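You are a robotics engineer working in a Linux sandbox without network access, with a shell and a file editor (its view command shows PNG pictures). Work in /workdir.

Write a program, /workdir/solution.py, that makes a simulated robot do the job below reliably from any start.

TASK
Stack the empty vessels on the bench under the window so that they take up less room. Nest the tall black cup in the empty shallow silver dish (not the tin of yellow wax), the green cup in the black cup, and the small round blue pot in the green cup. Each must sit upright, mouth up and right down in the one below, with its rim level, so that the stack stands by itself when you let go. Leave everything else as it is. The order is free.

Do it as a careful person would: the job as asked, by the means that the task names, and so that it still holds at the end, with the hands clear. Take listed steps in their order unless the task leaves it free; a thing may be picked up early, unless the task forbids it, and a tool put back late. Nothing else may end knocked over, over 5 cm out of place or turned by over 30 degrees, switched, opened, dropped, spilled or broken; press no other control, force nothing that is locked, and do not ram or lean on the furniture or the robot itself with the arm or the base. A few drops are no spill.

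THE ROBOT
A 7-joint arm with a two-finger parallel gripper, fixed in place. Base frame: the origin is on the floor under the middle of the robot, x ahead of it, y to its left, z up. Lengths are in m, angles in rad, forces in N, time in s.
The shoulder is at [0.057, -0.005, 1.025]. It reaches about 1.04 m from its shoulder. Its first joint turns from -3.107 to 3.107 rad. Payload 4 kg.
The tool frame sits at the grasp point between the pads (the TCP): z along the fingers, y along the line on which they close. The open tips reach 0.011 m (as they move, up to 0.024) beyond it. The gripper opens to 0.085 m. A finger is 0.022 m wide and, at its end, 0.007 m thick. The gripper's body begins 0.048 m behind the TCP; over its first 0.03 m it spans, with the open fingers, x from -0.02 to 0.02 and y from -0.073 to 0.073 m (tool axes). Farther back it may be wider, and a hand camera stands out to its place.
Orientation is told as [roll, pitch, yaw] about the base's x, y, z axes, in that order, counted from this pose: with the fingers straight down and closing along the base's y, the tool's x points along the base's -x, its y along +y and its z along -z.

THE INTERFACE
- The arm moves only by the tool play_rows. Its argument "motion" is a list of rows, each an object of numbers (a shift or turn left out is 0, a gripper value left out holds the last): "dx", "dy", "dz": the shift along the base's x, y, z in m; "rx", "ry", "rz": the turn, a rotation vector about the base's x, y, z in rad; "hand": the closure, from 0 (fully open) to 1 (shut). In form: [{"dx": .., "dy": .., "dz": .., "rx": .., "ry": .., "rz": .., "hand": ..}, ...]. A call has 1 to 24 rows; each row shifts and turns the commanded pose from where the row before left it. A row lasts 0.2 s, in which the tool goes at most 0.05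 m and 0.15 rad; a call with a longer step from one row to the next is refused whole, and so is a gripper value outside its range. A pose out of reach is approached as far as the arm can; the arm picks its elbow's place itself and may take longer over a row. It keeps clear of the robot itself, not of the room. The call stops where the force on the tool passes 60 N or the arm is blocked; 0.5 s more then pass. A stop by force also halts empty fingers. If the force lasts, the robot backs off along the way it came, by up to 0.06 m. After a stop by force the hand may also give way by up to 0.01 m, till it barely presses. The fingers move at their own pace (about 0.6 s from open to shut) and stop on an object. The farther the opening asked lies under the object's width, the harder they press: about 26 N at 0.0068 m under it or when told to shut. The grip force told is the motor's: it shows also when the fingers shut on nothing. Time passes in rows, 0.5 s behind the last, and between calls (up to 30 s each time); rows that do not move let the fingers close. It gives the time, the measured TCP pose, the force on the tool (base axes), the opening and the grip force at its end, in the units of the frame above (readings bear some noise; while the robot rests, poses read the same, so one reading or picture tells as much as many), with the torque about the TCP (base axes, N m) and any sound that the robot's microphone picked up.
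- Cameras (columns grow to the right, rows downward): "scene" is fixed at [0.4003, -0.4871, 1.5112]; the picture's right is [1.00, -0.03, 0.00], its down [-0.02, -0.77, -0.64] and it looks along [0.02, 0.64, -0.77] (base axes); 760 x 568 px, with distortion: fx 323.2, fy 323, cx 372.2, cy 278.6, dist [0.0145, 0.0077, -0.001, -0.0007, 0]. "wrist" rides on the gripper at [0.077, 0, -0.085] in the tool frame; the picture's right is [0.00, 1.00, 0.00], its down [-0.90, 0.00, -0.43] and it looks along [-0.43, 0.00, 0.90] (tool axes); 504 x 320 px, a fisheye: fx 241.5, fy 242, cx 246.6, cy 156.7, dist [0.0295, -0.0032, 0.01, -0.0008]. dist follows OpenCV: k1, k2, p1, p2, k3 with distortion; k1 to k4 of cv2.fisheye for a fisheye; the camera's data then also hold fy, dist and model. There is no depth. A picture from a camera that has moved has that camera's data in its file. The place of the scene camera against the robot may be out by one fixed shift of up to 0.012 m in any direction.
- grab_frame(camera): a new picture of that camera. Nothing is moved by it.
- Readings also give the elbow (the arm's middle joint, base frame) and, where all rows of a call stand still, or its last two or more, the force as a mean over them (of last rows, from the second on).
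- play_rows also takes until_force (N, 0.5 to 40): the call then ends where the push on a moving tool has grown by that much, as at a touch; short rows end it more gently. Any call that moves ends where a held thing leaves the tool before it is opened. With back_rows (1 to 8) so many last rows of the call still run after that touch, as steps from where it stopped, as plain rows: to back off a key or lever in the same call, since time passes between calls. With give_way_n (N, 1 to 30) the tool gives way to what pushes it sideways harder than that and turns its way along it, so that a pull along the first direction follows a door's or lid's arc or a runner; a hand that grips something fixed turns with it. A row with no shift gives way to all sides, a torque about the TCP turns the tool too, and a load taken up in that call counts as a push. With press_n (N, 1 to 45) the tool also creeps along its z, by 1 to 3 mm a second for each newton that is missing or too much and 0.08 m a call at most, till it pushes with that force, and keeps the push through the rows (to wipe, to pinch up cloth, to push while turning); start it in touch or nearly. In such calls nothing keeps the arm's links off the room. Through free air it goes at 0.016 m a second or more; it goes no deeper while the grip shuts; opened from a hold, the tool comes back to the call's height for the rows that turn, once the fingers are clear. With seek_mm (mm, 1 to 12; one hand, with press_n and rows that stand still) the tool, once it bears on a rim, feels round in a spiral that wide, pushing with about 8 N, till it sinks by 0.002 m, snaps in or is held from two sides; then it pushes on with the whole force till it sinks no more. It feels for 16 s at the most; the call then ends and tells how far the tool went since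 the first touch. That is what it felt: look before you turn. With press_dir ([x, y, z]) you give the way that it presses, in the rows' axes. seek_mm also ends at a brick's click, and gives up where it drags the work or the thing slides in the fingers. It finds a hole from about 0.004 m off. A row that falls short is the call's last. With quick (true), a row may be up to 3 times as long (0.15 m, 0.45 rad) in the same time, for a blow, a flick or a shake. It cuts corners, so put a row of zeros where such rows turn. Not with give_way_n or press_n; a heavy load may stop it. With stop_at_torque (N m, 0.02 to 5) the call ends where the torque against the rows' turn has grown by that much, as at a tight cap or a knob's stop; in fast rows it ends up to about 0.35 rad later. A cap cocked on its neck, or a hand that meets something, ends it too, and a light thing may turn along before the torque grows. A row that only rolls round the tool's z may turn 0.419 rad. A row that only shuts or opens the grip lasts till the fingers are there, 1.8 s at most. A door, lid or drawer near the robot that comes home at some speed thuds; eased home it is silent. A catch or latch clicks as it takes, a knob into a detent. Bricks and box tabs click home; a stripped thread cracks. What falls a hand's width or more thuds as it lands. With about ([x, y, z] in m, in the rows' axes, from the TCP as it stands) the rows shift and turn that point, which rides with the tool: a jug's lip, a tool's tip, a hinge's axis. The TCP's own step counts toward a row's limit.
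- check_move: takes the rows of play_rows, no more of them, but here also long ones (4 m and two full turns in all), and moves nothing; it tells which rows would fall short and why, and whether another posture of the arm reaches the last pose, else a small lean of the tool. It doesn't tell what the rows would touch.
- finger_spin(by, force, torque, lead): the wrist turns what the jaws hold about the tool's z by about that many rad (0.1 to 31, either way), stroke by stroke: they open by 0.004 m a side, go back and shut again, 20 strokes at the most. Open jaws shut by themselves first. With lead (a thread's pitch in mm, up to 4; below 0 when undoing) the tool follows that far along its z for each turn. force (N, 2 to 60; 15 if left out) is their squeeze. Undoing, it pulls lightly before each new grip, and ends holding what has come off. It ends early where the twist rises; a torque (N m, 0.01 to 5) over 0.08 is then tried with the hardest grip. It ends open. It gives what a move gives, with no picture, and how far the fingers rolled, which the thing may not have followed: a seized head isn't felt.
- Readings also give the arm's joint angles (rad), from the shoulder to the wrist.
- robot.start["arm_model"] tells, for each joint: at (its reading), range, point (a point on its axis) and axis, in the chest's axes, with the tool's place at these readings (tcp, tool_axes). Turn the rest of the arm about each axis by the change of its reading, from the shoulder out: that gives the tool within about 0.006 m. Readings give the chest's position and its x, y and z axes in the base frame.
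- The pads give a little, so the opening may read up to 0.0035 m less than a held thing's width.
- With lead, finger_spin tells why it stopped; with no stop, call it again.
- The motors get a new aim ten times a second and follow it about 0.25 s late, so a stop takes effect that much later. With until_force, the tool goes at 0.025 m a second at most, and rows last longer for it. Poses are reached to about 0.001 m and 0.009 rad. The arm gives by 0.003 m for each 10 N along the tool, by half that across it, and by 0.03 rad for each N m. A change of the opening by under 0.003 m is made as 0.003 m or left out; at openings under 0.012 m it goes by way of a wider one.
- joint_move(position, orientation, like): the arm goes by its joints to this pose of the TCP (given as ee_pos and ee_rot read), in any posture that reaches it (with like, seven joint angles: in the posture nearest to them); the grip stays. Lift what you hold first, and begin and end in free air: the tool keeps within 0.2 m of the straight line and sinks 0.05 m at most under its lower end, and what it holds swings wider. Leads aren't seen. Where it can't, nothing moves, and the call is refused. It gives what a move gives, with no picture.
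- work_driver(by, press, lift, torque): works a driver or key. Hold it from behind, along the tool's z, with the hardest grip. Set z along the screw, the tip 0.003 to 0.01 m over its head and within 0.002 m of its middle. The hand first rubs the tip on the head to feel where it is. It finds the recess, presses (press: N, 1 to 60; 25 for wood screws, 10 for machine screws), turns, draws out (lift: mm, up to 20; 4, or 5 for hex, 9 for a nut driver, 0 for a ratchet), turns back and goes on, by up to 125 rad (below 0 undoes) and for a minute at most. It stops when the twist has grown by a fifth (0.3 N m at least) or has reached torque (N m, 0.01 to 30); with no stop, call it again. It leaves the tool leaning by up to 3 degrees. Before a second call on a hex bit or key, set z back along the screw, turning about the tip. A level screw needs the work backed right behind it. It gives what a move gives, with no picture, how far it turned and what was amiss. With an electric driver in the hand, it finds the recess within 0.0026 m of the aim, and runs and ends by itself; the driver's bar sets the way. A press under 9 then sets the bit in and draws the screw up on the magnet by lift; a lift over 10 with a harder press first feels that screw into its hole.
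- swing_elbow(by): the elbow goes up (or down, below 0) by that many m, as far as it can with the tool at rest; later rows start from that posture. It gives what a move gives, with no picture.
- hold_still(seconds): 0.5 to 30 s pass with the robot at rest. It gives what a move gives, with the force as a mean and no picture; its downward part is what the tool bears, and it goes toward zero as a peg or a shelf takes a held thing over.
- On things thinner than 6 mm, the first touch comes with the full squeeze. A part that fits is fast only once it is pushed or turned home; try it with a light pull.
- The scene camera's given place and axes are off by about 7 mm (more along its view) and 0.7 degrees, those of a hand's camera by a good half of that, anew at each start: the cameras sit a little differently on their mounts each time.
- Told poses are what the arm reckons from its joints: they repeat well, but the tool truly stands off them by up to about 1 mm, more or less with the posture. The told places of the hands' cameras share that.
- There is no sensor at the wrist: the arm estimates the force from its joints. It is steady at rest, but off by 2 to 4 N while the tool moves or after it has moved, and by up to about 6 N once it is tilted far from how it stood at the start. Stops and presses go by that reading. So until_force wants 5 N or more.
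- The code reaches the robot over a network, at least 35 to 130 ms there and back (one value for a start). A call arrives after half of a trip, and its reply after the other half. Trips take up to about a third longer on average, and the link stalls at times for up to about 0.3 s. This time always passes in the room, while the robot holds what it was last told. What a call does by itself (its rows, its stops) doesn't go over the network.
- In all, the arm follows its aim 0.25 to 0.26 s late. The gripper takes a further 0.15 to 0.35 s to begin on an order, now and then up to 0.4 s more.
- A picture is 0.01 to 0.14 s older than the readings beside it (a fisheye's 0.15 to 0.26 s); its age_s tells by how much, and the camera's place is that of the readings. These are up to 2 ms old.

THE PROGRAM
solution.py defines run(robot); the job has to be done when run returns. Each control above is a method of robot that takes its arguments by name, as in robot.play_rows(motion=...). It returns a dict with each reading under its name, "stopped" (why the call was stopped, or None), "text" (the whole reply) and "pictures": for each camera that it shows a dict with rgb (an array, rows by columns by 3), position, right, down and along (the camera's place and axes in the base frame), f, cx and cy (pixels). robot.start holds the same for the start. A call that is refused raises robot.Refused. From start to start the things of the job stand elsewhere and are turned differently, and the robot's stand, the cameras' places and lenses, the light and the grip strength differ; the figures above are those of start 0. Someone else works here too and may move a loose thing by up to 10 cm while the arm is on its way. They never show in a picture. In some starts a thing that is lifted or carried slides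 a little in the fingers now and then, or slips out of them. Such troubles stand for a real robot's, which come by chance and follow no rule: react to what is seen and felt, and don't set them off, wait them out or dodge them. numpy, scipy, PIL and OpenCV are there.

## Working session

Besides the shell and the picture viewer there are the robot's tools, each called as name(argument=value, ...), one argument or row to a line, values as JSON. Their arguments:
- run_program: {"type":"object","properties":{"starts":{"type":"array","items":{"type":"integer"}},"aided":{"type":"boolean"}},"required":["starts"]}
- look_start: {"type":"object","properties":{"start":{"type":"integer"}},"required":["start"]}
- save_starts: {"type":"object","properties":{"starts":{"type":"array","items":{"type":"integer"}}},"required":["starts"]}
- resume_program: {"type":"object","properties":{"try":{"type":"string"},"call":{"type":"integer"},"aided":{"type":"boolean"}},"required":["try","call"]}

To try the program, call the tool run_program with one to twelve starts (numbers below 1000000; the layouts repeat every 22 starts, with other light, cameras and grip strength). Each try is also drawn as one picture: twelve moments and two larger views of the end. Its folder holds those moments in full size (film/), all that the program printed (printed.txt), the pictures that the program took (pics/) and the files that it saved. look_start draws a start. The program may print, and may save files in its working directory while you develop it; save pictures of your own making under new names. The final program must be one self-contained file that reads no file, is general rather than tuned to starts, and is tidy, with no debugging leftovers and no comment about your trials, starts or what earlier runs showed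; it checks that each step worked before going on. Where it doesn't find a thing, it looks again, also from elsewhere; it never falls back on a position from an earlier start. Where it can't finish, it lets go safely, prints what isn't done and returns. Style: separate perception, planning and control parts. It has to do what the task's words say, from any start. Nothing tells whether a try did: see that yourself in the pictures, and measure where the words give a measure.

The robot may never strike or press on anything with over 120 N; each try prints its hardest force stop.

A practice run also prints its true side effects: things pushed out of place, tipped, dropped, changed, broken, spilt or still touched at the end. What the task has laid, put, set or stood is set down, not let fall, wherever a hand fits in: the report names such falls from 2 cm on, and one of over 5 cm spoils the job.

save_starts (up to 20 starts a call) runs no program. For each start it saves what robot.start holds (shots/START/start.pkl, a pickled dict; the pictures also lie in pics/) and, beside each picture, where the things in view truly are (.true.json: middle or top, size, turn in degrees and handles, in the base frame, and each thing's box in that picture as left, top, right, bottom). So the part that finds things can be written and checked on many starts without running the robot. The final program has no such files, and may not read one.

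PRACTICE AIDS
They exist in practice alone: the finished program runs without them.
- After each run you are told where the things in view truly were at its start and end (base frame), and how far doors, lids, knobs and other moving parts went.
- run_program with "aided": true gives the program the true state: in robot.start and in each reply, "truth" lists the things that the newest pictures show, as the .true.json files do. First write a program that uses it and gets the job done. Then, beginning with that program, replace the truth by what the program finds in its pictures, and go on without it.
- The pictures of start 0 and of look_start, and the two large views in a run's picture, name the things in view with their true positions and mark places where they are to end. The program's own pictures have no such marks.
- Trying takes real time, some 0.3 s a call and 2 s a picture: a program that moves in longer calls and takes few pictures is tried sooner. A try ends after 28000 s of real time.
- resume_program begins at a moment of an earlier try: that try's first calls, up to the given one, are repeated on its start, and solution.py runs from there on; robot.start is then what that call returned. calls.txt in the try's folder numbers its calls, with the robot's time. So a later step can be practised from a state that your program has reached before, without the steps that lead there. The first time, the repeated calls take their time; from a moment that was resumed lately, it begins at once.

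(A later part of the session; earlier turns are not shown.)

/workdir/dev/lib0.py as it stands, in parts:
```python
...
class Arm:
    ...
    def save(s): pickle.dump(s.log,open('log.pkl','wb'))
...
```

```bash
cd /workdir && sed -n 420,1000p dev/main.py
```

```text
def crowding(pose, mixer, others):
    """Grows as the hand and forearm come too near to the mixer, to the other vessels or to full stretch."""
    centres = pose.position + HAND_SPHERES[:, :3] @ pose.axes.T
    stretch = max(np.linalg.norm(centres[-1] - SHOULDER) - WRIST_REACH, 0)
    forearm = centres[-1] - np.outer([0.08, 0.16], heading(bearing(centres[-1])))
    centres, radii = np.vstack([centres, forearm]), np.append(HAND_SPHERES[:, 3], [0.05, 0.05])
    lacking = [0.05 + radii - mixer.distance(centres)]
    for vessel, rim in others.items():
        gap = np.hypot(np.maximum(apart(centres, rim) - vessel.radius, 0), np.maximum(centres[:, 2] - rim[2], 0))
        lacking.append(0.02 + radii - gap)
    return float(np.sum((np.maximum(lacking, 0) / 0.01) ** 2) + (stretch / 0.003) ** 2)


def best_grip(vessel, rim, wall, mixer, others, lugs=None, failed=()):
    """The (cost, grip) with most room for the hand, on the safe side, off the lugs and unlike those that failed."""
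    others = {v: r for v, r in others.items() if apart(r, rim) > 0.04}
    options = []
    for wrist_angle in WRIST_ANGLES:
        grip = Grip(yaw_for(rim, wrist_angle), wall)
        cost = (crowding(pinch_pose(vessel, rim, grip), mixer, others)
                + crowding(look_pose(vessel, rim + 0.01 * UP, grip), mixer, {})
                + 2 - 2 * grip.side @ heading(bearing(rim) + SAFE_SIDE)
                + 2 * sum(grip.side @ other.side > 0.92 for other in failed))
        if lugs is not None and abs(grip.side @ heading(lugs)) > math.cos(0.85):
            cost += 100
        options.append((cost, grip))
    return min(options, key=lambda option: option[0])


def swing(start, goal, tuck):
    """Poses along a swing round the shoulder, drawn in by tuck on the way."""
    ends = [(apart(p.position, SHOULDER), bearing(p.position), p.position[2], p.yaw, p.lean) for p in (start, goal)]
    poses = []
    for share in np.linspace(0, 1, 30):
        reach, direction, z, yaw, lean = np.array(ends).T @ [1 - share, share]
        reach = max(reach - tuck * math.sin(math.pi * share) ** 0.6, min(reach, RING - 0.02))
        poses.append(Pose(at_height(SHOULDER, z) + reach * heading(direction), yaw, lean))
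    return poses


def clear_height(pose, others, load):
    """The lowest height of the TCP at which the hand and its load pass over what is below or near them."""
    parts = [(sphere[:3], sphere[3], sphere[3]) for sphere in HAND_SPHERES]
    if load:
        vessel, hold = load
        parts.append((hold, vessel.radius, vessel.height))
    heights = []
    for place, radius, hang in parts:
        offset = pose.axes @ place
        tops = [rim[2] for v, rim in others.items() if apart(pose.position + offset, rim) < radius + v.radius + 0.04]
        heights.append(max([CLUTTER_Z, *tops]) + 0.02 + hang - offset[2])
    return max(heights)


def route(start, goal, mixer, others, load=None):
    """The shortest way round the mixer, no higher than it has to be, so that nothing can fall far.

    The load is the held vessel with the centre of its rim in tool axes.
    """
    def lengths(poses):
        positions = np.array([p.position for p in poses])
        return np.append(0, np.cumsum(apart(positions[1:], positions[:-1])))

    def cost(poses):
        return np.mean([crowding(p, mixer, {}) for p in poses]) + 5 * lengths(poses)[-1]

    way = min((swing(start, goal, tuck) for tuck in np.arange(0, 0.2, 0.015)), key=cost)
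    lowest = min(start.position[2], goal.position[2])
    needs = np.array([max(clear_height(p, others, load), lowest) for p in way])
    needs[[0, -1]] = np.maximum(needs[[0, -1]], [start.position[2], goal.position[2]])
    along = lengths(way)
    heights = (needs - 2.5 * np.abs(along[:, None] - along)).max(1)
    return [p.at_height(z) for p, z in zip(way, heights)] + [goal]


def overhead_pose(point):
    """A pose from which the hand's camera looks down on a point, past the fingers."""
    yaw = yaw_for(point, -math.pi / 2)
    return Pose(point + 0.15 * UP + 0.06 * heading(yaw), yaw)


def over_foot(vessel, lying):
    """The pose in which the parted finger tips straddle a lying vessel beside its foot, and its lowest edge."""
    along = heading(lying.direction)
    pivot = at_height(lying.middle - (vessel.height / 2 - vessel.taper * vessel.foot_radius) * along, BENCH_Z)
    wrist_angle = (lying.direction - bearing(pivot) + 3.0) % math.pi - 3.0
    return Pose(pivot + 0.006 * along + (2 * vessel.foot_radius + 0.014) * UP, yaw_for(pivot, wrist_angle)), pivot


def tipping_arc(pose, pivot, along):
    """Poses that roll a lying vessel, on which the finger tips bear, over the lowest edge of its foot."""
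    corner = 0.011 * along - 0.021 * UP     # where they touch it, from the TCP
    lever, axis = pose.position + corner - pivot, np.cross(along, UP)
    return [replace(pose, position=pivot + Rotation.from_rotvec(angle * axis).apply(lever) - corner)
            for angle in np.linspace(0.1, 1.0, 10)]


# --------------------------------------------------------------------------------------------- control

OPENING = 0.03          # wide enough to straddle a wall, narrow enough to enter the pot
STRADDLE = 0.05         # the opening at which the finger tips keep a lying cup from rolling aside
CLEAR, SURE, FAINT, LIKELY = 0.75, 0.66, 0.5, 0.33      # rim scores
LYING = 0.88                                            # outline score
WITHIN = 0.03           # rims that are seen closer together than this are one over the other
ROUNDS = 20


class Setback(Exception):
    """A step went wrong in a way that trying it again may mend."""


class Stuck(Exception):
    """The job can't go on."""


class Arm:
    """Moves the tool through poses and keeps the newest reading."""

    def __init__(self, robot):
        self.robot, self.reading = robot, robot.start

    @property
    def position(self):
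        return np.array(self.reading["ee_pos"], float)

    @property
    def axes(self):
        return Rotation.from_euler("xyz", self.reading["ee_rot"]).as_matrix() @ FINGERS_DOWN

    @property
    def opening(self):
        return self.reading["finger_gap"]

    @property
    def wrist_angle(self):
        return self.reading["joint angles"][6]

    @property
    def pose(self):
        """The present pose, with the yaw counted on as the last joint has turned."""
        roll, _, yaw = self.reading["ee_rot"]
        expected = yaw_for(self.position, self.wrist_angle)
        return Pose(self.position, expected + math.remainder(yaw - expected, 2 * math.pi), -roll)

    @property
    def pinching(self):
        return 0.0012 < self.opening < 0.013

    def follow(self, poses, step=0.035, opening=None, **guards):
        """Goes through the poses at an even pace; gives why it was stopped, or None."""
        knots = np.array([[*p.position, p.yaw, p.lean] for p in [self.pose, *poses]])
        changes = np.diff(knots, axis=0)
        effort = np.maximum(np.linalg.norm(changes[:, :3], axis=1) / step,
                            np.linalg.norm(changes[:, 3:], axis=1) / 0.125)
        progress = np.append(0, np.cumsum(effort + 1e-9))
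        position, axes, rows = self.position, self.axes, []
        for mark in np.linspace(0, progress[-1], math.ceil(progress[-1]) + 1)[1:]:
            knot = np.array([np.interp(mark, progress, column) for column in knots.T])
            pose = Pose(knot[:3], *knot[3:])
            turn = Rotation.from_matrix(pose.axes @ axes.T).as_rotvec()
            turn *= min(1.0, 0.149 / (np.linalg.norm(turn) + 1e-9))
            row = dict(zip(("dx", "dy", "dz", "rx", "ry", "rz"), map(float, [*(pose.position - position), *turn])))
            rows.append(row if opening is None else {**row, "hand": 1 - opening / 0.085})
            position, axes = pose.position, Rotation.from_rotvec(turn).as_matrix() @ axes
        for first in range(0, len(rows), 24):
            self.reading = self.robot.play_rows(motion=rows[first:first + 24], **guards)
            if self.reading["stopped"]:
                break
        return self.reading["stopped"]

    def move(self, poses, **options):
        """Goes through free air."""
        stopped = self.follow(poses, **options)
        if stopped:
            raise Setback(stopped)

    def feel(self, pose):
        """Goes slowly towards a pose; tells whether something was touched on the way."""
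        return self.follow([pose], step=0.008, until_force=6) is not None

    def bear(self, force):
        """Presses along the fingers on what they touch."""
        self.reading = self.robot.play_rows(motion=[{}] * 4, press_n=force)

    def grip(self, opening):
        self.reading = self.robot.play_rows(motion=[{"hand": 1 - opening / 0.085}])
        if abs(self.opening - opening) > (0.013 if opening == 0 else 0.004):
            self.wait(0.6)

    def wait(self, seconds):
        self.reading = self.robot.hold_still(seconds=seconds)

    def picture(self, camera):
        return self.robot.grab_frame(camera=camera)["pictures"][camera]


class Job:
    """Looks, picks, places and checks, and keeps what is known of the bench."""

    def __init__(self, robot):
        self.arm = Arm(robot)
        self.mixer = MixerMap()
        self.stack = [DISH]         # what is nested so far, from the bottom
        self.rims = {}              # vessel: the centre of its rim, as last seen
        self.measured = {}          # vessel: the close picture that gave its rim, while that still holds
        self.height_errors = []     # how much too high the hand's camera has seen standing rims
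        self.tried = []             # the grips tried since one last held
        self.held = None            # the vessel in the fingers
        self.hold = None            # the centre of its rim, in tool axes
        self.taken_at = None        # the pose in which it was pinched
        self.wall = None            # which wall was pinched

    # Looking

    @property
    def height_error(self):
        return float(np.median(self.height_errors)) if self.height_errors else 0.0

    @property
    def held_rim(self):
        return self.arm.position + self.arm.axes @ self.hold

    def view(self):
        arm = self.arm
        return View(arm.picture("wrist"), (arm.position, arm.axes, arm.opening), self.height_error)

    def heights(self, vessel):
        """The heights at which the vessel's rim may be: where it was last seen or left, or on the bench."""
        last = self.rims[vessel][2] if vessel in self.rims else vessel.standing
        return [last, vessel.standing] if last > vessel.standing + 0.008 else [last]

    def survey(self, wanted, misses=()):
        """Finds vessels roughly: where the fixed camera suggests, or else along the whole bench.

        Misses are places where a close look has shown nothing; they count for less.
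        """
        grid = level_grid(*AREA)
        worth = (apart(grid, SHOULDER) > 0.22) & (apart(grid, SHOULDER) < 0.85)
        for place in misses:
            worth = worth * np.where(apart(grid, place) < 0.04, 0.7, 1.0)
        scene = View(self.arm.picture("scene"))
        hints, directions = {}, []
        for vessel in wanted:
            for z in self.heights(vessel):
                scores = rim_map(scene, vessel, grid, z) * worth
                hints[vessel, z] = ndimage.maximum_filter(scores, round(0.07 / CELL))
                directions.append(bearing(peak(scores, grid, z)[1]))
        for first, last in (np.clip([min(directions), max(directions) + 0.1], *BEARINGS), BEARINGS):
            views = self.sweep(first, last)
            clear = best_rims(views, hints, grid, worth, CLEAR)
            self.rims.update(clear)
            missing = [vessel for vessel in wanted if vessel not in clear]
            if not missing:
                return
        faint = best_rims(views, hints, grid, worth, FAINT)
        for vessel in missing:
            if vessel in self.rims and self.stand_up(vessel, views):
                continue
            if vessel not in faint:
                raise Stuck(f"can't find the {vessel.label}")
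            self.rims[vessel] = faint[vessel]

    def sweep(self, first, last):
        """Takes pictures along the ring between two bearings, and maps the mixer from them."""
        arm, views = self.arm, []
        self.travel(ring_pose(first, arm.position[2], arm.wrist_angle))
        for direction in np.linspace(first, last, math.ceil((last - first) / 0.36) + 1):
            self.travel(ring_pose(direction))
            views.append(self.view())
            self.mixer.add(views[-1])
        return views

    def glance(self, vessel, least=SURE):
        """Looks for the vessel round where it was; keeps what was seen and tells whether it could be measured."""
        view, expected = self.view(), self.rims[vessel]
        sightings = [spot_rim(view, vessel, at_height(expected, z), 0.13) for z in self.heights(vessel)]
        score, rough = sightings[0]
        if score < SURE or apart(rough, expected) > 0.025:
            score, rough = max(sightings, key=lambda sighting: sighting[0])
        if score < LIKELY:
            return False
        self.rims[vessel] = rough
        rim = fit_rim(view, vessel, rough, unknowns=2 if vessel is DISH else 3)
        if max(score, spot_rim(view, vessel, rim, 0.004)[0]) < least:
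            return False
        if rough[2] == vessel.standing and rim[2] - vessel.standing < (0.012 if self.height_errors else 0.02):
            if vessel in (BLACK, GREEN):    # their rims tell their distance best
                self.height_errors.append(self.height_error + rim[2] - vessel.standing)
            rim[2] = vessel.standing
        self.rims[vessel], self.measured[vessel] = rim, view
        return True

    def inspect(self, vessel):
        """Measures the vessel from above; follows it if it was moved, and searches anew if it is gone."""
        misses = []
        while True:
            for _ in range(4):
                expected = self.rims[vessel]
                self.travel(look_pose(vessel, expected, self.choose_grip(vessel)))
                measured = self.glance(vessel)
                if apart(self.rims[vessel], expected) < 0.02:
                    break
            if not measured:
                self.travel(overhead_pose(self.rims[vessel]))
            if measured or self.glance(vessel):
                return
            if len(misses) == 3:
                raise Stuck(f"can't make out the {vessel.label}")
            misses.append(self.rims[vessel])
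            self.survey([vessel], misses)

    def check_hold(self):
        """Measures how the held vessel hangs; gives the picture, in which it then masks what lies behind."""
        vessel, view = self.held, self.view()
        if not self.arm.pinching:
            raise Setback(f"the {vessel.label} slipped out")
        score, rim = spot_rim(view, vessel, self.held_rim, 0.014, least_shown=0.4, by_colour=False)
        if score < FAINT:
            raise Setback(f"the {vessel.label} hangs askew")
        rim = fit_rim(view, vessel, rim)
        self.hold = (rim - self.arm.position) @ self.arm.axes
        view.held = (vessel, rim)
        return view

    def sits_in(self, vessel, target):
        """Whether the vessel, whose level rim was just measured, stands right down in the target."""
        view, rim = self.measured[vessel], self.rims[vessel]
        if apart(rim, self.rims[target]) > WITHIN or not -0.012 < rim[2] - vessel.nested < vessel.play:
            return False
        if target is not DISH:
            return True
        view.held = (vessel, rim)   # the dish's floor is too thin to tell by height: its rim must show round the foot
        return spot_rim(view, DISH, at_height(rim, DISH.standing), 0.01, least_shown=0.25, by_colour=False)[0] >= LIKELY

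    # Moving

    def others(self, vessel):
        return {v: rim for v, rim in self.rims.items() if v is not vessel}

    def place_in_stack(self, vessel):
        """Where the vessel's rim belongs."""
        return at_height(self.rims[self.stack[-1]], vessel.nested)

    def choose_grip(self, vessel, lugs=None):
        """The best grip where the vessel stands, on a wall that also suits the stack if it has yet to go there."""
        def option(wall):
            cost, grip = best_grip(vessel, self.rims[vessel], wall, self.mixer, self.others(vessel), lugs, self.tried)
            if vessel not in self.stack:
                cost += self.grip_over_stack(vessel, wall)[0]
            return cost, grip
        return min(option(1), option(-1), key=lambda entry: entry[0])[1]

    def grip_over_stack(self, vessel, wall):
        return best_grip(vessel, self.place_in_stack(vessel), wall, self.mixer, self.others(vessel))

    def travel(self, goal):
        load = (self.held, self.hold) if self.held else None
        way = route(self.arm.pose, goal, self.mixer, self.others(self.held), load)
        self.arm.move(way, step=0.028 if load else 0.04, opening=None if load else OPENING)

    def pick(self, vessel):
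        """Pinches the vessel's wall and lifts it a little."""
        arm, rim = self.arm, self.rims[vessel]
        grip = self.choose_grip(vessel, lug_direction(self.measured[vessel], vessel, rim) if vessel.lugs else None)
        self.tried.append(grip)
        pinch = pinch_pose(vessel, rim, grip)
        arm.move([look_pose(vessel, rim, grip), pinch.shifted(-0.05 * pinch.axes[:, 2])])
        if not self.glance(vessel, FAINT) or apart(self.rims[vessel], rim) > 0.02:
            raise Setback(f"the {vessel.label} is not where it was")
        pinch = pinch_pose(vessel, self.rims[vessel], grip)
        arm.move([pinch.shifted(-(vessel.bite + 0.012) * pinch.axes[:, 2])])
        if arm.feel(pinch) and arm.position[2] > pinch.position[2] + 0.003:
            raise Setback(f"the fingers met the rim of the {vessel.label}")
        arm.grip(0.0)
        if not arm.pinching:
            raise Setback(f"the fingers missed the {vessel.label}")
        self.held, self.taken_at, self.wall = vessel, pinch, grip.wall
        self.hold = (self.rims[vessel] - arm.position) @ arm.axes
        arm.move([pinch.shifted(0.02 * UP)], step=0.012)
        self.check_hold()
        if FINGER_TIP - self.hold[2] < 0.005:
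            raise Setback(f"the {vessel.label} slid to the finger tips")
        self.tried.clear()

    def holding_pose(self, rim, grip):
        """The pose that brings the held vessel's rim there, upright."""
        pose = Pose(rim, grip.yaw, grip.wall * self.held.taper)
        return pose.shifted(-pose.axes @ self.hold)

    def line_up(self, target):
        """Brings the held vessel just over the target's mouth; gives the pose that seats it."""
        vessel, expected = self.held, at_height(self.rims[target], target.nested)
        _, grip = self.grip_over_stack(vessel, self.wall)
        self.travel(self.holding_pose(expected + (vessel.height + 0.022) * UP, grip))
        view = self.check_hold()
        score, rim = spot_rim(view, target, expected, 0.012, least_shown=0.3, by_colour=False)
        if score < FAINT:
            raise Setback(f"the {target.label} is not where it was")
        rim = fit_rim(view, target, rim, unknowns=2)
        self.rims[target] = (rim + expected) / 2 if apart(rim, expected) < 0.005 else rim
        return self.holding_pose(self.place_in_stack(vessel) - vessel.aside * grip.side, grip)

    def place(self, target):
        """Lowers the held vessel into the target until it bears, and lets go."""
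        arm, vessel = self.arm, self.held
        for _ in range(3):
            seated = self.line_up(target)
            above = seated.at_height(arm.position[2])
            arm.move([above])
            touched = arm.feel(seated.shifted(-0.015 * UP))
            if not arm.pinching:
                raise Setback(f"the {vessel.label} slipped out")
            if touched and arm.position[2] - seated.position[2] < vessel.play:
                break
            arm.move([above], step=0.015)
        else:
            raise Setback(f"the {vessel.label} does not go into the {target.label}")
        if vessel.twist:
            self.settle(vessel, arm.pose.shifted(0.004 * UP), self.rims[target])
        self.let_go(vessel, self.place_in_stack(vessel))

    def settle(self, vessel, pose, rim):
        """Twists the vessel down until the fingers, at a pose just over the rim below, no longer find its wall."""
        arm = self.arm
        for _ in range(7):
            arm.grip(vessel.release)
            arm.move([pose])
            arm.grip(0.0)
            if not arm.pinching:
                return
            arm.move([p.shifted(0.003 * UP) for p in (pose, pose.turned(vessel.twist, rim))], step=0.003)
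        raise Setback(f"the {vessel.label} does not go right down")

    def work_down(self, vessel):
        """Settles a vessel that seems to stand proud in the stack."""
        arm, seated = self.arm, at_height(self.rims[vessel], vessel.nested)
        pose = pinch_pose(vessel, seated + (vessel.bite + 0.004) * UP, self.choose_grip(vessel))
        arm.move([pose.shifted(0.03 * UP)])
        if arm.feel(pose):
            raise Setback(f"the fingers met the rim of the {vessel.label}")
        self.settle(vessel, pose, seated)
        self.let_go(vessel, seated)

    def let_go(self, vessel, rim):
        """Opens the fingers a little and draws them out upwards; the vessel's rim is then expected there."""
        arm = self.arm
        arm.grip(vessel.release)
        self.held, self.rims[vessel] = None, rim
        arm.move([arm.pose.at_height(max(arm.position[2] + 0.03, rim[2] + 0.09))], step=0.02)

    def stand_up(self, vessel, views):
        """Rights the vessel if it lies on its side near where it was, by bearing on it and rolling it over its foot.

        Tells whether it was found so, with room for the hand.
        """
        arm = self.arm
        lying = spot_lying(views, vessel, self.rims[vessel], 0.3)
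        if lying.score < LYING or not 0.25 < apart(lying.middle, SHOULDER) < 0.72:
            return False
        self.travel(overhead_pose(lying.middle))
        view = self.view()
        upright, _ = spot_rim(view, vessel, at_height(lying.middle, vessel.standing), 0.04)
        lying = spot_lying([view], vessel, lying.middle, 0.15)
        if upright >= CLEAR or lying.score < LYING:
            return False
        along = heading(lying.direction)
        pose, pivot = over_foot(vessel, lying)
        if max(crowding(p, self.mixer, self.others(vessel)) for p in tipping_arc(pose, pivot, along)) > 40:
            return False
        self.rims[vessel] = at_height(pivot - vessel.foot_radius * along, vessel.standing)
        arm.move([pose.at_height(arm.position[2]), pose.shifted(0.02 * UP)], opening=STRADDLE)
        if arm.feel(pose.shifted(-0.012 * UP)):
            arm.bear(10)
            arm.move(tipping_arc(arm.pose, pivot, along), step=0.003, press_n=10)
            arm.move([arm.pose.shifted(-0.05 * along)], step=0.006)
        arm.move([arm.pose.at_height(BENCH_Z + 0.2)], step=0.02)
        return True

    def recover(self):
        """Ends with an empty hand above the bench; a vessel that is still held is set down where it stood."""
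        arm, vessel = self.arm, self.held
        if vessel is None:
            arm.grip(OPENING)
            arm.move([arm.pose.at_height(max(arm.position[2], BENCH_Z + 0.18))], step=0.02)
            return
        if arm.pinching:
            if apart(arm.position, self.taken_at.position) > 0.01:
                self.travel(self.taken_at.shifted(0.02 * UP))
            arm.feel(self.taken_at.shifted(-0.005 * UP))
        self.let_go(vessel, self.resting_place(vessel))
        self.measured.clear()
        arm.wait(1.0)

    def resting_place(self, vessel):
        """Where the rim comes to rest if the vessel leaves the fingers here: in the stack or on the bench."""
        rim, nested = self.held_rim, self.place_in_stack(vessel)
        return nested if apart(rim, nested) < WITHIN else at_height(rim, vessel.standing)

    # The job

    def check_stack(self):
        """Measures the top of the stack, which may have been moved as a whole or knocked apart."""
        *lower, top = self.stack
        self.inspect(top)
        before = dict(self.rims)
        self.rims.update({v: at_height(self.rims[top], self.rims[v][2]) for v in lower})
        if lower and not self.sits_in(top, lower[-1]):
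            self.stack, self.rims, self.measured = lower, before, {}

    def advance(self):
        """Takes the next step: counts the next vessel as nested if it is seen to be, and else puts it in."""
        target, vessel = self.stack[-1], VESSELS[len(self.stack)]
        if target not in self.measured:
            return self.check_stack()
        self.inspect(vessel)
        rim = self.rims[vessel]
        if self.sits_in(vessel, target):
            if vessel.twist and rim[2] > vessel.nested + 0.004:
                self.work_down(vessel)
            self.stack.append(vessel)
        elif apart(rim, self.rims[target]) < WITHIN and rim[2] < target.nested + vessel.bite:
            raise Stuck(f"the {vessel.label} sits askew where the fingers can't take it again")
        else:
            self.pick(vessel)
            self.place(target)

    def do(self):
        for _ in range(ROUNDS):
            try:
                if len(self.rims) < len(VESSELS):
                    self.survey(VESSELS)
                self.advance()
            except Setback as setback:
                print(f"Trying again: {setback}.")
                self.recover()
            if len(self.stack) == len(VESSELS):
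                return
        raise Stuck("too many setbacks")

    def withdraw(self):
        self.recover()
        self.travel(ring_pose(bearing(self.arm.position), self.arm.position[2], self.arm.wrist_angle))


def run(robot):
    job = Job(robot)
    try:
        job.do()
    except (Stuck, Setback, robot.Refused) as trouble:
        print(f"Stopping: {trouble}.")
    try:
        job.withdraw()
    except (Setback, robot.Refused) as trouble:
        print(f"The hand could not withdraw: {trouble}.")
    for target, vessel in zip(VESSELS, VESSELS[1:]):
        print(f"{'Done' if vessel in job.stack else 'Not done'}: the {vessel.label} in the {target.label}.")
```

```bash
cd /workdir && cat dev/wrap.py; cat dev/ev.sh; ls; ls dev
```

```text
# ---- development logging
import pickle as _pk, time as _tm
_run = run
_EV = []
_NM = {'mixing cup': BLACK, 'hard oil dish': DISH, 'plaster cup': GREEN, 'back box': BLUE}
class _Spy:
    def __init__(s, r): s.r = r; s.start = r.start; s.Refused = r.Refused; s.truth = {}; s.last = r.start; s.pics = []; s.note(r.start)
    def note(s, rep):
        t = rep.get('truth') or []
        for x in (t.get('things', []) if isinstance(t, dict) else t): s.truth[x['name']] = x
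        if 'ee_pos' in rep: s.last = rep
        return rep
    def __getattr__(s, n):
        def f(**k):
            rep = s.note(getattr(s.r, n)(**k)); l = s.last
            if n == 'grab_frame':
                import sys
                fr = sys._getframe(1); names = []
                while fr: names.append(fr.f_code.co_name); fr = fr.f_back
                tag = [x for x in names if x not in ('picture', 'view', 'g', 'f')][:2]
                s.pics.append(dict(tag=' '.join(tag), cam=k['camera'], pic=rep['pictures'][k['camera']], p=np.array(l['ee_pos']), rot=l['ee_rot'], gap=l['finger_gap'], truth=dict(s.truth)))
                _EV.append(f"  pic {len(s.pics)-1} {tag}")
            else:
                _EV.append(f"  {n} t={l['clock']} p={l['ee_pos']} r={l['ee_rot']} gap={l['finger_gap']} gf={l['grasp_force']} F={l['wrist_force']} q={l['joint angles']} {(l['stopped'] or '')[:70]}")
            return rep
        return f
def _tr(v):
    for n, w in _NM.items():
        if w is v and n in _S.truth:
            t = _S.truth[n]; return np.array([*t['centre'][:2], t['centre'][2] + v.height / 2]), t['tilt']
    return None, None
def _log(name):
    f0 = globals()[name]
    def g(view, v, *a, **k):
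        r = f0(view, v, *a, **k); t, tilt = _tr(v)
        c = r[1] if name == 'spot_rim' else r
        e = '' if t is None else f" err={np.round(1000 * (c - t), 1)} tilt={tilt}"
        _EV.append(f"    {name} {v.colour} {np.round(c, 4)} {(r[0] if name == 'spot_rim' else 0):.2f} {a[1:]}{k}{e}")
        return r
    globals()[name] = g
_log('spot_rim'); _log('fit_rim')
def _meth(name):
    f0 = getattr(Job, name)
    def g(self, *a, **k):
        global _J
        _J = self
        _EV.append(f"{name} {[x.colour for x in a if isinstance(x, Vessel)]} truth " + ' '.join(f"{v.colour}{np.round(_tr(v)[0], 3)}/{_tr(v)[1]}" for v in VESSELS if _tr(v)[0] is not None))
        r = f0(self, *a, **k)
        if name == 'survey': _EV.append('  -> ' + ' '.join(f"{v.colour}{np.round(x, 3)}" for v, x in self.rims.items()))
        return r
    setattr(Job, name, g)
for _n in ('survey', 'inspect', 'pick', 'place', 'let_go', 'recover', 'settle', 'work_down', 'stand_up'): _meth(_n)
def run(robot):
    global _S
    _S = _Spy(robot)
    try: _run(_S)
    finally:
        open('events.txt', 'w').write('\n'.join(_EV) + '\n')
        _pk.dump(_S.pics, open('log.pkl', 'wb')); np.save('mixer.npy', _J.mixer.outside)
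        print('t', _S.last['clock'], 'pics', len(_S.pics))
grep -v "^  pic" runs/$1/events.txt | sed 's/F=.*q=\[.*\]//; s/{.*}//; s/(0.[0-9]*,)//; s/  */ /g' | cut -c1-${2:-150}
dev
pics
runs
shots
solution.py
start0
a.png
b.png
cam.py
crops.png
crops.py
data.py
ev.sh
exp2.py
exp3.py
exp4.py
exp5.py
exp6.py
exp_tail.py
grip.py
lib0.py
list.py
m0.png
m12.png
m18.png
m6.png
main.py
main_v1.py
mk.sh
mont.py
ov.py
per.py
polar.py
t1.py
t10.py
t11.py
t12.py
t13.py
t14.py
t15.py
t16.py
t17.py
t18.py
t2.py
t3.py
t4.py
t5.py
t6.py
t7.py
t8.py
t9.py
wrap.py
```

```bash
cd /workdir && cat dev/main.py dev/wrap.py > solution.py && python3 -c "import ast;ast.parse(open('solution.py').read())" && ls runs | tail -5 && awk 'length>120{print FILENAME": "FNR": "length}' dev/main.py; python3 -m pyflakes dev/main.py 2>&1 | head
```

```text
029_start88
029_start89
029_start90
030_start91
030_start92
python3.13: No module named pyflakes
```

run_program(
  starts=[91,93,94,95,96,97,98,99],
  aided=true,
)

```text
start 91: the program ran to its end; ended at 168 s after 125 calls; force stops 0; side effects: none; picture: runs/031_start91/film.png
truly, at the start (base frame, m): mixing cup middle [0.421, 0.371, 0.955], turned 135.0 degrees; hard oil dish middle [0.384, 0.112, 0.918], turned 8.0 degrees; plaster cup middle [0.432, -0.053, 0.945], turned -73.0 degrees; back box middle [0.379, -0.276, 0.923], turned -153.0 degrees; mixer paddle middle [0.63, 0.3, 1.172], turned to 0.0 degrees (shut 0.0, open 360.0); filler mixer head middle [0.659, 0.3, 1.394], slid to 0.0 (shut 0.0, open 0.17); oil brush middle [0.64, -0.14, 0.908], turned -86.0 degrees; filler mixer speed dial middle [0.72, 0.222, 0.98], turned to 0.0 degrees (shut 0.0, open 150.0)
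truly, at the end (base frame, m): mixing cup middle [0.384, 0.111, 0.959], turned -10.0 degrees; hard oil dish middle [0.383, 0.113, 0.918], turned 8.0 degrees; plaster cup middle [0.384, 0.112, 0.969], turned -10.0 degrees; back box middle [0.381, 0.111, 0.951], turned -81.0 degrees; mixer paddle middle [0.63, 0.3, 1.172], turned to 0.0 degrees (shut 0.0, open 360.0); oil brush middle [0.64, -0.14, 0.908], turned -86.0 degrees; filler mixer speed dial middle [0.72, 0.222, 0.98], turned to 0.0 degrees (shut 0.0, open 150.0)
truly, parts that move: mixer paddle turns from 0 (shut) to 360 (open) degrees: 0 at the start, 0 to 0 on the way, 0 at the end; filler mixer head slides from 0 (shut) to 170 (open) mm: 0 at the start, 0 to 0 on the way, 0 at the end; filler mixer speed dial turns from 0 (shut) to 150 (open) degrees: 0 at the start, 0 to 0 on the way, 0 at the end; paint shaker timer dial turns from 0 (shut) to 120 (open) degrees: 0 at the start, 0 to 0 on the way, 0 at the end; paint shaker stop button slides from 0 (shut) to 3 (open) mm: -0 at the start, -0 to -0 on the way, -0 at the end; paint shaker start button slides from 0 (shut) to 3 (open) mm: -0 at the start, -0 to -0 on the way, -0 at the end; glass cleaner spray trigger turns from 0 (shut) to 20 (open) degrees: -0 at the start, -0 to -0 on the way, -0 at the end
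Trying again: stopped in row 7: the held thing left the tool; the commanded pose is now the measured one.
Done: the black cup in the silver dish.
Done: the green cup in the black cup.
Done: the blue pot in the green cup.
t 167.8 pics 41

start 93: the program ran to its end; ended at 110 s after 83 calls; force stops 0; side effects: none; picture: runs/031_start93/film.png
truly, at the start (base frame, m): mixing cup middle [0.406, 0.197, 0.955], turned -31.0 degrees; hard oil dish middle [0.611, 0.111, 0.918], turned -6.0 degrees; plaster cup middle [0.475, -0.105, 0.945], turned 24.0 degrees; back box middle [0.438, -0.387, 0.923], turned -19.0 degrees
truly, at the end (base frame, m): mixing cup middle [0.611, 0.112, 0.959], turned -26.0 degrees; hard oil dish middle [0.612, 0.112, 0.918], turned -6.0 degrees; plaster cup middle [0.611, 0.112, 0.969], turned 52.0 degrees; back box middle [0.612, 0.115, 0.951], turned 51.0 degrees; oil brush middle [0.64, -0.14, 0.908], turned -86.0 degrees; mixer paddle middle [0.63, 0.3, 1.172], turned to 0.0 degrees (shut 0.0, open 360.0); filler mixer speed dial middle [0.72, 0.222, 0.98], turned to 0.0 degrees (shut 0.0, open 150.0)
truly, parts that move: mixer paddle turns from 0 (shut) to 360 (open) degrees: 0 at the start, 0 to 0 on the way, 0 at the end; filler mixer speed dial turns from 0 (shut) to 150 (open) degrees: 0 at the start, 0 to 0 on the way, 0 at the end; glass cleaner spray trigger turns from 0 (shut) to 20 (open) degrees: -0 at the start, -0 to -0 on the way, -0 at the end
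Trying again: the fingers missed the black cup.
Done: the black cup in the silver dish.
Done: the green cup in the black cup.
Done: the blue pot in the green cup.
t 109.8 pics 25

start 94: the program ran to its end; ended at 103 s after 71 calls; force stops 0; side effects: none; picture: runs/031_start94/film.png
truly, at the start (base frame, m): mixing cup middle [0.295, 0.394, 0.955], turned -36.0 degrees; hard oil dish middle [0.439, 0.467, 0.918], turned 98.0 degrees; plaster cup middle [0.407, 0.277, 0.945], turned -135.0 degrees; back box middle [0.63, 0.097, 0.923], turned 129.0 degrees; mixer paddle middle [0.269, 0.622, 1.172], turned to 0.0 degrees (shut 0.0, open 360.0); filler mixer head middle [0.289, 0.643, 1.394], slid to 0.0 (shut 0.0, open 0.17); oil brush middle [0.587, 0.318, 0.908], turned -41.0 degrees; filler mixer speed dial middle [0.387, 0.631, 0.98], turned to 0.0 degrees (shut 0.0, open 150.0)
truly, at the end (base frame, m): mixing cup middle [0.438, 0.465, 0.959], turned -52.0 degrees; hard oil dish middle [0.44, 0.468, 0.918], turned 98.0 degrees; plaster cup middle [0.438, 0.465, 0.969], turned -129.0 degrees; back box middle [0.437, 0.466, 0.951], turned 160.0 degrees; oil brush middle [0.587, 0.318, 0.908], turned -41.0 degrees; mixer paddle middle [0.269, 0.622, 1.172], turned to 0.0 degrees (shut 0.0, open 360.0); filler mixer speed dial middle [0.387, 0.631, 0.98], turned to 0.0 degrees (shut 0.0, open 150.0)
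truly, parts that move: mixer paddle turns from 0 (shut) to 360 (open) degrees: 0 at the start, 0 to 0 on the way, 0 at the end; filler mixer head slides from 0 (shut) to 170 (open) mm: 0 at the start, 0 to 0 on the way, 0 at the end; filler mixer speed dial turns from 0 (shut) to 150 (open) degrees: 0 at the start, 0 to 0 on the way, 0 at the end; glass cleaner spray trigger turns from 0 (shut) to 20 (open) degrees: -0 at the start, -0 to -0 on the way, -0 at the end
Done: the black cup in the silver dish.
Done: the green cup in the black cup.
Done: the blue pot in the green cup.
t 102.9 pics 21

start 95: the program ran to its end; ended at 123 s after 84 calls; force stops 0; side effects: none; picture: runs/031_start95/film.png
truly, at the start (base frame, m): mixing cup middle [0.375, 0.405, 0.955], turned 110.0 degrees; hard oil dish middle [0.371, 0.023, 0.918], turned -172.0 degrees; plaster cup middle [0.343, -0.259, 0.945], turned 110.0 degrees; back box middle [0.39, -0.418, 0.923], turned -94.0 degrees; oil brush middle [0.59, -0.19, 0.908], turned -86.0 degrees
truly, at the end (base frame, m): mixing cup middle [0.37, 0.022, 0.959], turned -23.0 degrees; hard oil dish middle [0.371, 0.023, 0.918], turned -172.0 degrees; plaster cup middle [0.37, 0.022, 0.969], turned -178.0 degrees; back box middle [0.374, 0.023, 0.951], turned -50.0 degrees; oil brush middle [0.59, -0.19, 0.908], turned -86.0 degrees; mixer paddle middle [0.58, 0.25, 1.172], turned to 0.0 degrees (shut 0.0, open 360.0); filler mixer speed dial middle [0.67, 0.172, 0.98], turned to 0.0 degrees (shut 0.0, open 150.0); open wax tin middle [0.75, -0.09, 0.914], turned -90.0 degrees
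truly, parts that move: mixer paddle turns from 0 (shut) to 360 (open) degrees: 0 at the start, 0 to 0 on the way, 0 at the end; filler mixer speed dial turns from 0 (shut) to 150 (open) degrees: 0 at the start, 0 to 0 on the way, 0 at the end; paint shaker timer dial turns from 0 (shut) to 120 (open) degrees: 0 at the start, 0 to 0 on the way, 0 at the end; paint shaker stop button slides from 0 (shut) to 3 (open) mm: -0 at the start, -0 to -0 on the way, -0 at the end; paint shaker start button slides from 0 (shut) to 3 (open) mm: -0 at the start, -0 to -0 on the way, -0 at the end; paint shaker door turns from 0 (shut) to 110 (open) degrees: 0 at the start, 0 to 0 on the way, 0 at the end; glass cleaner spray trigger turns from 0 (shut) to 20 (open) degrees: -0 at the start, -0 to -0 on the way, -0 at the end
Done: the black cup in the silver dish.
Done: the green cup in the black cup.
Done: the blue pot in the green cup.
t 122.8 pics 24

start 96: the program ran to its end; ended at 122 s after 98 calls; force stops 0; side effects: none; picture: runs/031_start96/film.png
truly, at the start (base frame, m): mixing cup middle [0.403, 0.197, 0.955], turned 100.0 degrees; hard oil dish middle [0.565, 0.023, 0.918], turned 96.0 degrees; plaster cup middle [0.483, -0.12, 0.945], turned -7.0 degrees; back box middle [0.474, -0.308, 0.923], turned -129.0 degrees; mixer paddle middle [0.63, 0.25, 1.172], turned to 0.0 degrees (shut 0.0, open 360.0); oil brush middle [0.64, -0.19, 0.908], turned -86.0 degrees
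truly, at the end (base frame, m): mixing cup middle [0.565, 0.022, 0.959], turned 118.0 degrees; hard oil dish middle [0.566, 0.024, 0.918], turned 97.0 degrees; plaster cup middle [0.565, 0.022, 0.969], turned 15.0 degrees; back box middle [0.566, 0.025, 0.951], turned -123.0 degrees; mixer paddle middle [0.63, 0.25, 1.172], turned to 0.0 degrees (shut 0.0, open 360.0); oil brush middle [0.64, -0.19, 0.908], turned -86.0 degrees; filler mixer speed dial middle [0.72, 0.172, 0.98], turned to 0.0 degrees (shut 0.0, open 150.0)
truly, parts that move: mixer paddle turns from 0 (shut) to 360 (open) degrees: 0 at the start, 0 to 0 on the way, 0 at the end; filler mixer head slides from 0 (shut) to 170 (open) mm: 0 at the start, 0 to 0 on the way, 0 at the end; filler mixer speed dial turns from 0 (shut) to 150 (open) degrees: 0 at the start, 0 to 0 on the way, 0 at the end; glass cleaner spray trigger turns from 0 (shut) to 20 (open) degrees: -0 at the start, -0 to -0 on the way, -0 at the end; paint shaker stop button slides from 0 (shut) to 3 (open) mm: -0 at the start, -0 to -0 on the way, -0 at the end
Trying again: the black cup is not where it was.
Trying again: stopped in row 9: the held thing left the tool; the commanded pose is now the measured one.
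Done: the black cup in the silver dish.
Done: the green cup in the black cup.
Done: the blue pot in the green cup.
t 122.3 pics 29

start 97: the program ran to its end; ended at 111 s after 79 calls; force stops 0; side effects: none; picture: runs/031_start97/film.png
truly, at the start (base frame, m): mixing cup middle [0.487, 0.433, 0.955], turned -52.0 degrees; hard oil dish middle [0.356, 0.108, 0.918], turned 17.0 degrees; plaster cup middle [0.463, -0.099, 0.945], turned 175.0 degrees; back box middle [0.357, -0.343, 0.923], turned 62.0 degrees; mixer paddle middle [0.58, 0.25, 1.172], turned to 0.0 degrees (shut 0.0, open 360.0); filler mixer head middle [0.609, 0.25, 1.394], slid to 0.0 (shut 0.0, open 0.17); filler mixer speed dial middle [0.67, 0.172, 0.98], turned to 0.0 degrees (shut 0.0, open 150.0); oil brush middle [0.59, -0.19, 0.908], turned -86.0 degrees
truly, at the end (base frame, m): mixing cup middle [0.355, 0.11, 0.959], turned 49.0 degrees; hard oil dish middle [0.356, 0.108, 0.918], turned 17.0 degrees; plaster cup middle [0.355, 0.11, 0.969], turned -157.0 degrees; back box middle [0.355, 0.114, 0.951], turned 82.0 degrees; mixer paddle middle [0.58, 0.25, 1.172], turned to 0.0 degrees (shut 0.0, open 360.0); filler mixer speed dial middle [0.67, 0.172, 0.98], turned to 0.0 degrees (shut 0.0, open 150.0); oil brush middle [0.59, -0.19, 0.908], turned -86.0 degrees; filler mixer head middle [0.609, 0.25, 1.394], slid to 0.0 (shut 0.0, open 0.17)
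truly, parts that move: mixer paddle turns from 0 (shut) to 360 (open) degrees: 0 at the start, 0 to 0 on the way, 0 at the end; filler mixer head slides from 0 (shut) to 170 (open) mm: 0 at the start, 0 to 0 on the way, 0 at the end; filler mixer speed dial turns from 0 (shut) to 150 (open) degrees: 0 at the start, 0 to 0 on the way, 0 at the end; paint shaker timer dial turns from 0 (shut) to 120 (open) degrees: 0 at the start, 0 to 0 on the way, 0 at the end; paint shaker stop button slides from 0 (shut) to 3 (open) mm: -0 at the start, -0 to -0 on the way, -0 at the end; paint shaker start button slides from 0 (shut) to 3 (open) mm: -0 at the start, -0 to -0 on the way, -0 at the end; paint shaker door turns from 0 (shut) to 110 (open) degrees: 0 at the start, 0 to 0 on the way, 0 at the end; glass cleaner spray trigger turns from 0 (shut) to 20 (open) degrees: -0 at the start, -0 to -0 on the way, -0 at the end
Done: the black cup in the silver dish.
Done: the green cup in the black cup.
Done: the blue pot in the green cup.
t 111.0 pics 24

start 98: the program ran to its end; ended at 93 s after 72 calls; force stops 0; side effects: none; picture: runs/031_start98/film.png
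truly, at the start (base frame, m): mixing cup middle [0.301, 0.399, 0.955], turned -160.0 degrees; hard oil dish middle [0.392, 0.247, 0.918], turned 17.0 degrees; plaster cup middle [0.469, 0.115, 0.945], turned -122.0 degrees; back box middle [0.542, -0.086, 0.923], turned 158.0 degrees; mixer paddle middle [0.233, 0.587, 1.172], turned to 0.0 degrees (shut 0.0, open 360.0); oil brush middle [0.552, 0.283, 0.908], turned -41.0 degrees; filler mixer speed dial middle [0.352, 0.595, 0.98], turned to 0.0 degrees (shut 0.0, open 150.0)
truly, at the end (base frame, m): mixing cup middle [0.392, 0.246, 0.959], turned 179.0 degrees; hard oil dish middle [0.391, 0.248, 0.918], turned 18.0 degrees; plaster cup middle [0.392, 0.247, 0.969], turned -104.0 degrees; back box middle [0.39, 0.251, 0.951], turned -152.0 degrees; oil brush middle [0.552, 0.283, 0.908], turned -41.0 degrees; wax sponge middle [0.707, 0.127, 0.916]; mixer paddle middle [0.233, 0.587, 1.172], turned to 0.0 degrees (shut 0.0, open 360.0); filler mixer speed dial middle [0.352, 0.595, 0.98], turned to 0.0 degrees (shut 0.0, open 150.0)
truly, parts that move: mixer paddle turns from 0 (shut) to 360 (open) degrees: 0 at the start, 0 to 0 on the way, 0 at the end; filler mixer speed dial turns from 0 (shut) to 150 (open) degrees: 0 at the start, 0 to 0 on the way, 0 at the end; glass cleaner spray trigger turns from 0 (shut) to 20 (open) degrees: -0 at the start, -0 to -0 on the way, -0 at the end
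Done: the black cup in the silver dish.
Done: the green cup in the black cup.
Done: the blue pot in the green cup.
t 93.3 pics 22

start 99: the program ran to its end; ended at 55 s after 35 calls; force stops 0; side effects: none; picture: runs/031_start99/film.png
truly, at the start (base frame, m): mixing cup middle [0.355, 0.257, 0.955], turned -95.0 degrees; hard oil dish middle [0.487, 0.051, 0.918], turned -109.0 degrees; plaster cup middle [0.425, -0.217, 0.945], turned 83.0 degrees; back box middle [0.363, -0.424, 0.923], turned -80.0 degrees; mixer paddle middle [0.58, 0.25, 1.172], turned to 0.0 degrees (shut 0.0, open 360.0); filler mixer head middle [0.609, 0.25, 1.394], slid to 0.0 (shut 0.0, open 0.17); filler mixer speed dial middle [0.67, 0.172, 0.98], turned to 0.0 degrees (shut 0.0, open 150.0)
truly, at the end (base frame, m): mixing cup middle [0.355, 0.257, 0.955], turned -95.0 degrees; hard oil dish middle [0.487, 0.051, 0.918], turned -109.0 degrees; plaster cup middle [0.425, -0.217, 0.945], turned 83.0 degrees; back box middle [0.363, -0.424, 0.923], turned -80.0 degrees; mixer paddle middle [0.58, 0.25, 1.172], turned to 0.0 degrees (shut 0.0, open 360.0)
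truly, parts that move: mixer paddle turns from 0 (shut) to 360 (open) degrees: 0 at the start, 0 to 0 on the way, 0 at the end; filler mixer head slides from 0 (shut) to 170 (open) mm: 0 at the start, 0 to 0 on the way, 0 at the end; filler mixer speed dial turns from 0 (shut) to 150 (open) degrees: 0 at the start, 0 to 0 on the way, 0 at the end
Stopping: can't find the silver dish.
Not done: the black cup in the silver dish.
Not done: the green cup in the black cup.
Not done: the blue pot in the green cup.
t 55.2 pics 15
```

```bash
cd /workdir && ls runs/031_start99 runs/031_start99/pics | head -60; cat dev/t13.py; python3 - <<'E'
import pickle, numpy as np
from PIL import Image
L=pickle.load(open('runs/031_start99/log.pkl','rb'))
ims=[Image.fromarray(np.asarray(l['pic']['rgb'],np.uint8)).resize((504,320)) for l in L]
W=Image.new('RGB',(504*3,320*3))
for i,im in enumerate([ims[0]]+ims[7:15]): W.paste(im,((i%3)*504,(i//3)*320))
W.save('dev/a.png')
E
```

```text
runs/031_start99:
calls.txt
events.txt
film
film.png
log.pkl
mixer.npy
pics
printed.txt
solution.py

runs/031_start99/pics:
000_scene.json
000_scene.png
000_wrist.json
000_wrist.png
001_scene.json
001_scene.png
006_wrist.json
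006_wrist.png
008_wrist.json
008_wrist.png
011_wrist.json
011_wrist.png
013_wrist.json
013_wrist.png
015_wrist.json
015_wrist.png
018_wrist.json
018_wrist.png
022_wrist.json
022_wrist.png
024_wrist.json
024_wrist.png
027_wrist.json
027_wrist.png
029_wrist.json
029_wrist.png
031_wrist.json
031_wrist.png
033_wrist.json
033_wrist.png
036_wrist.json
036_wrist.png
038_wrist.json
038_wrist.png
import pickle, numpy as np, sys, glob
sys.path.insert(0,'dev')
from main import *
from multiprocessing import Pool
NM = {'mixing cup': BLACK, 'hard oil dish': DISH, 'plaster cup': GREEN, 'back box': BLUE}
def one(f):
    L=pickle.load(open(f,'rb')); S=[]
    for p in L[1:]:
        if not p['tag'].startswith(('sweep','survey')) or p['cam']!='wrist': break
        S.append(p)
    if not S: return []
    grid=level_grid(*AREA); ok=(apart(grid,SHOULDER)>0.22)&(apart(grid,SHOULDER)<0.85); out=[]
    V=[View(p['pic'],(p['p'],Rotation.from_euler('xyz',p['rot']).as_matrix()@FINGERS_DOWN,p['gap'])) for p in S]
    for n,ves in NM.items():
        if n not in S[-1]['truth']: continue
        c=np.array(S[-1]['truth'][n]['centre']); m=np.max([rim_map(v,ves,grid,ves.standing) for v in V],0)*ok
        near=apart(grid,c)<0.03
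        out.append((ves.colour,m[near].max(),m[~near].max(),f.split('/')[1]))
    return out
if __name__=='__main__':
    fs={int(f.split('start')[1].split('/')[0]):f for f in sorted(glob.glob(sys.argv[1] if len(sys.argv)>1 else 'runs/*/log.pkl'))}
    R=sum(Pool(2).map(one,list(fs.values())),[])
    for col in ('silver','black','green','blue'):
        r=[x for x in R if x[0]==col]
        print(col,len(r),'true',[(round(x[1],2),x[3]) for x in sorted(r,key=lambda x:x[1])[:3]],'false',[(round(x[2],2),x[3]) for x in sorted(r,key=lambda x:-x[2])[:3]])
```

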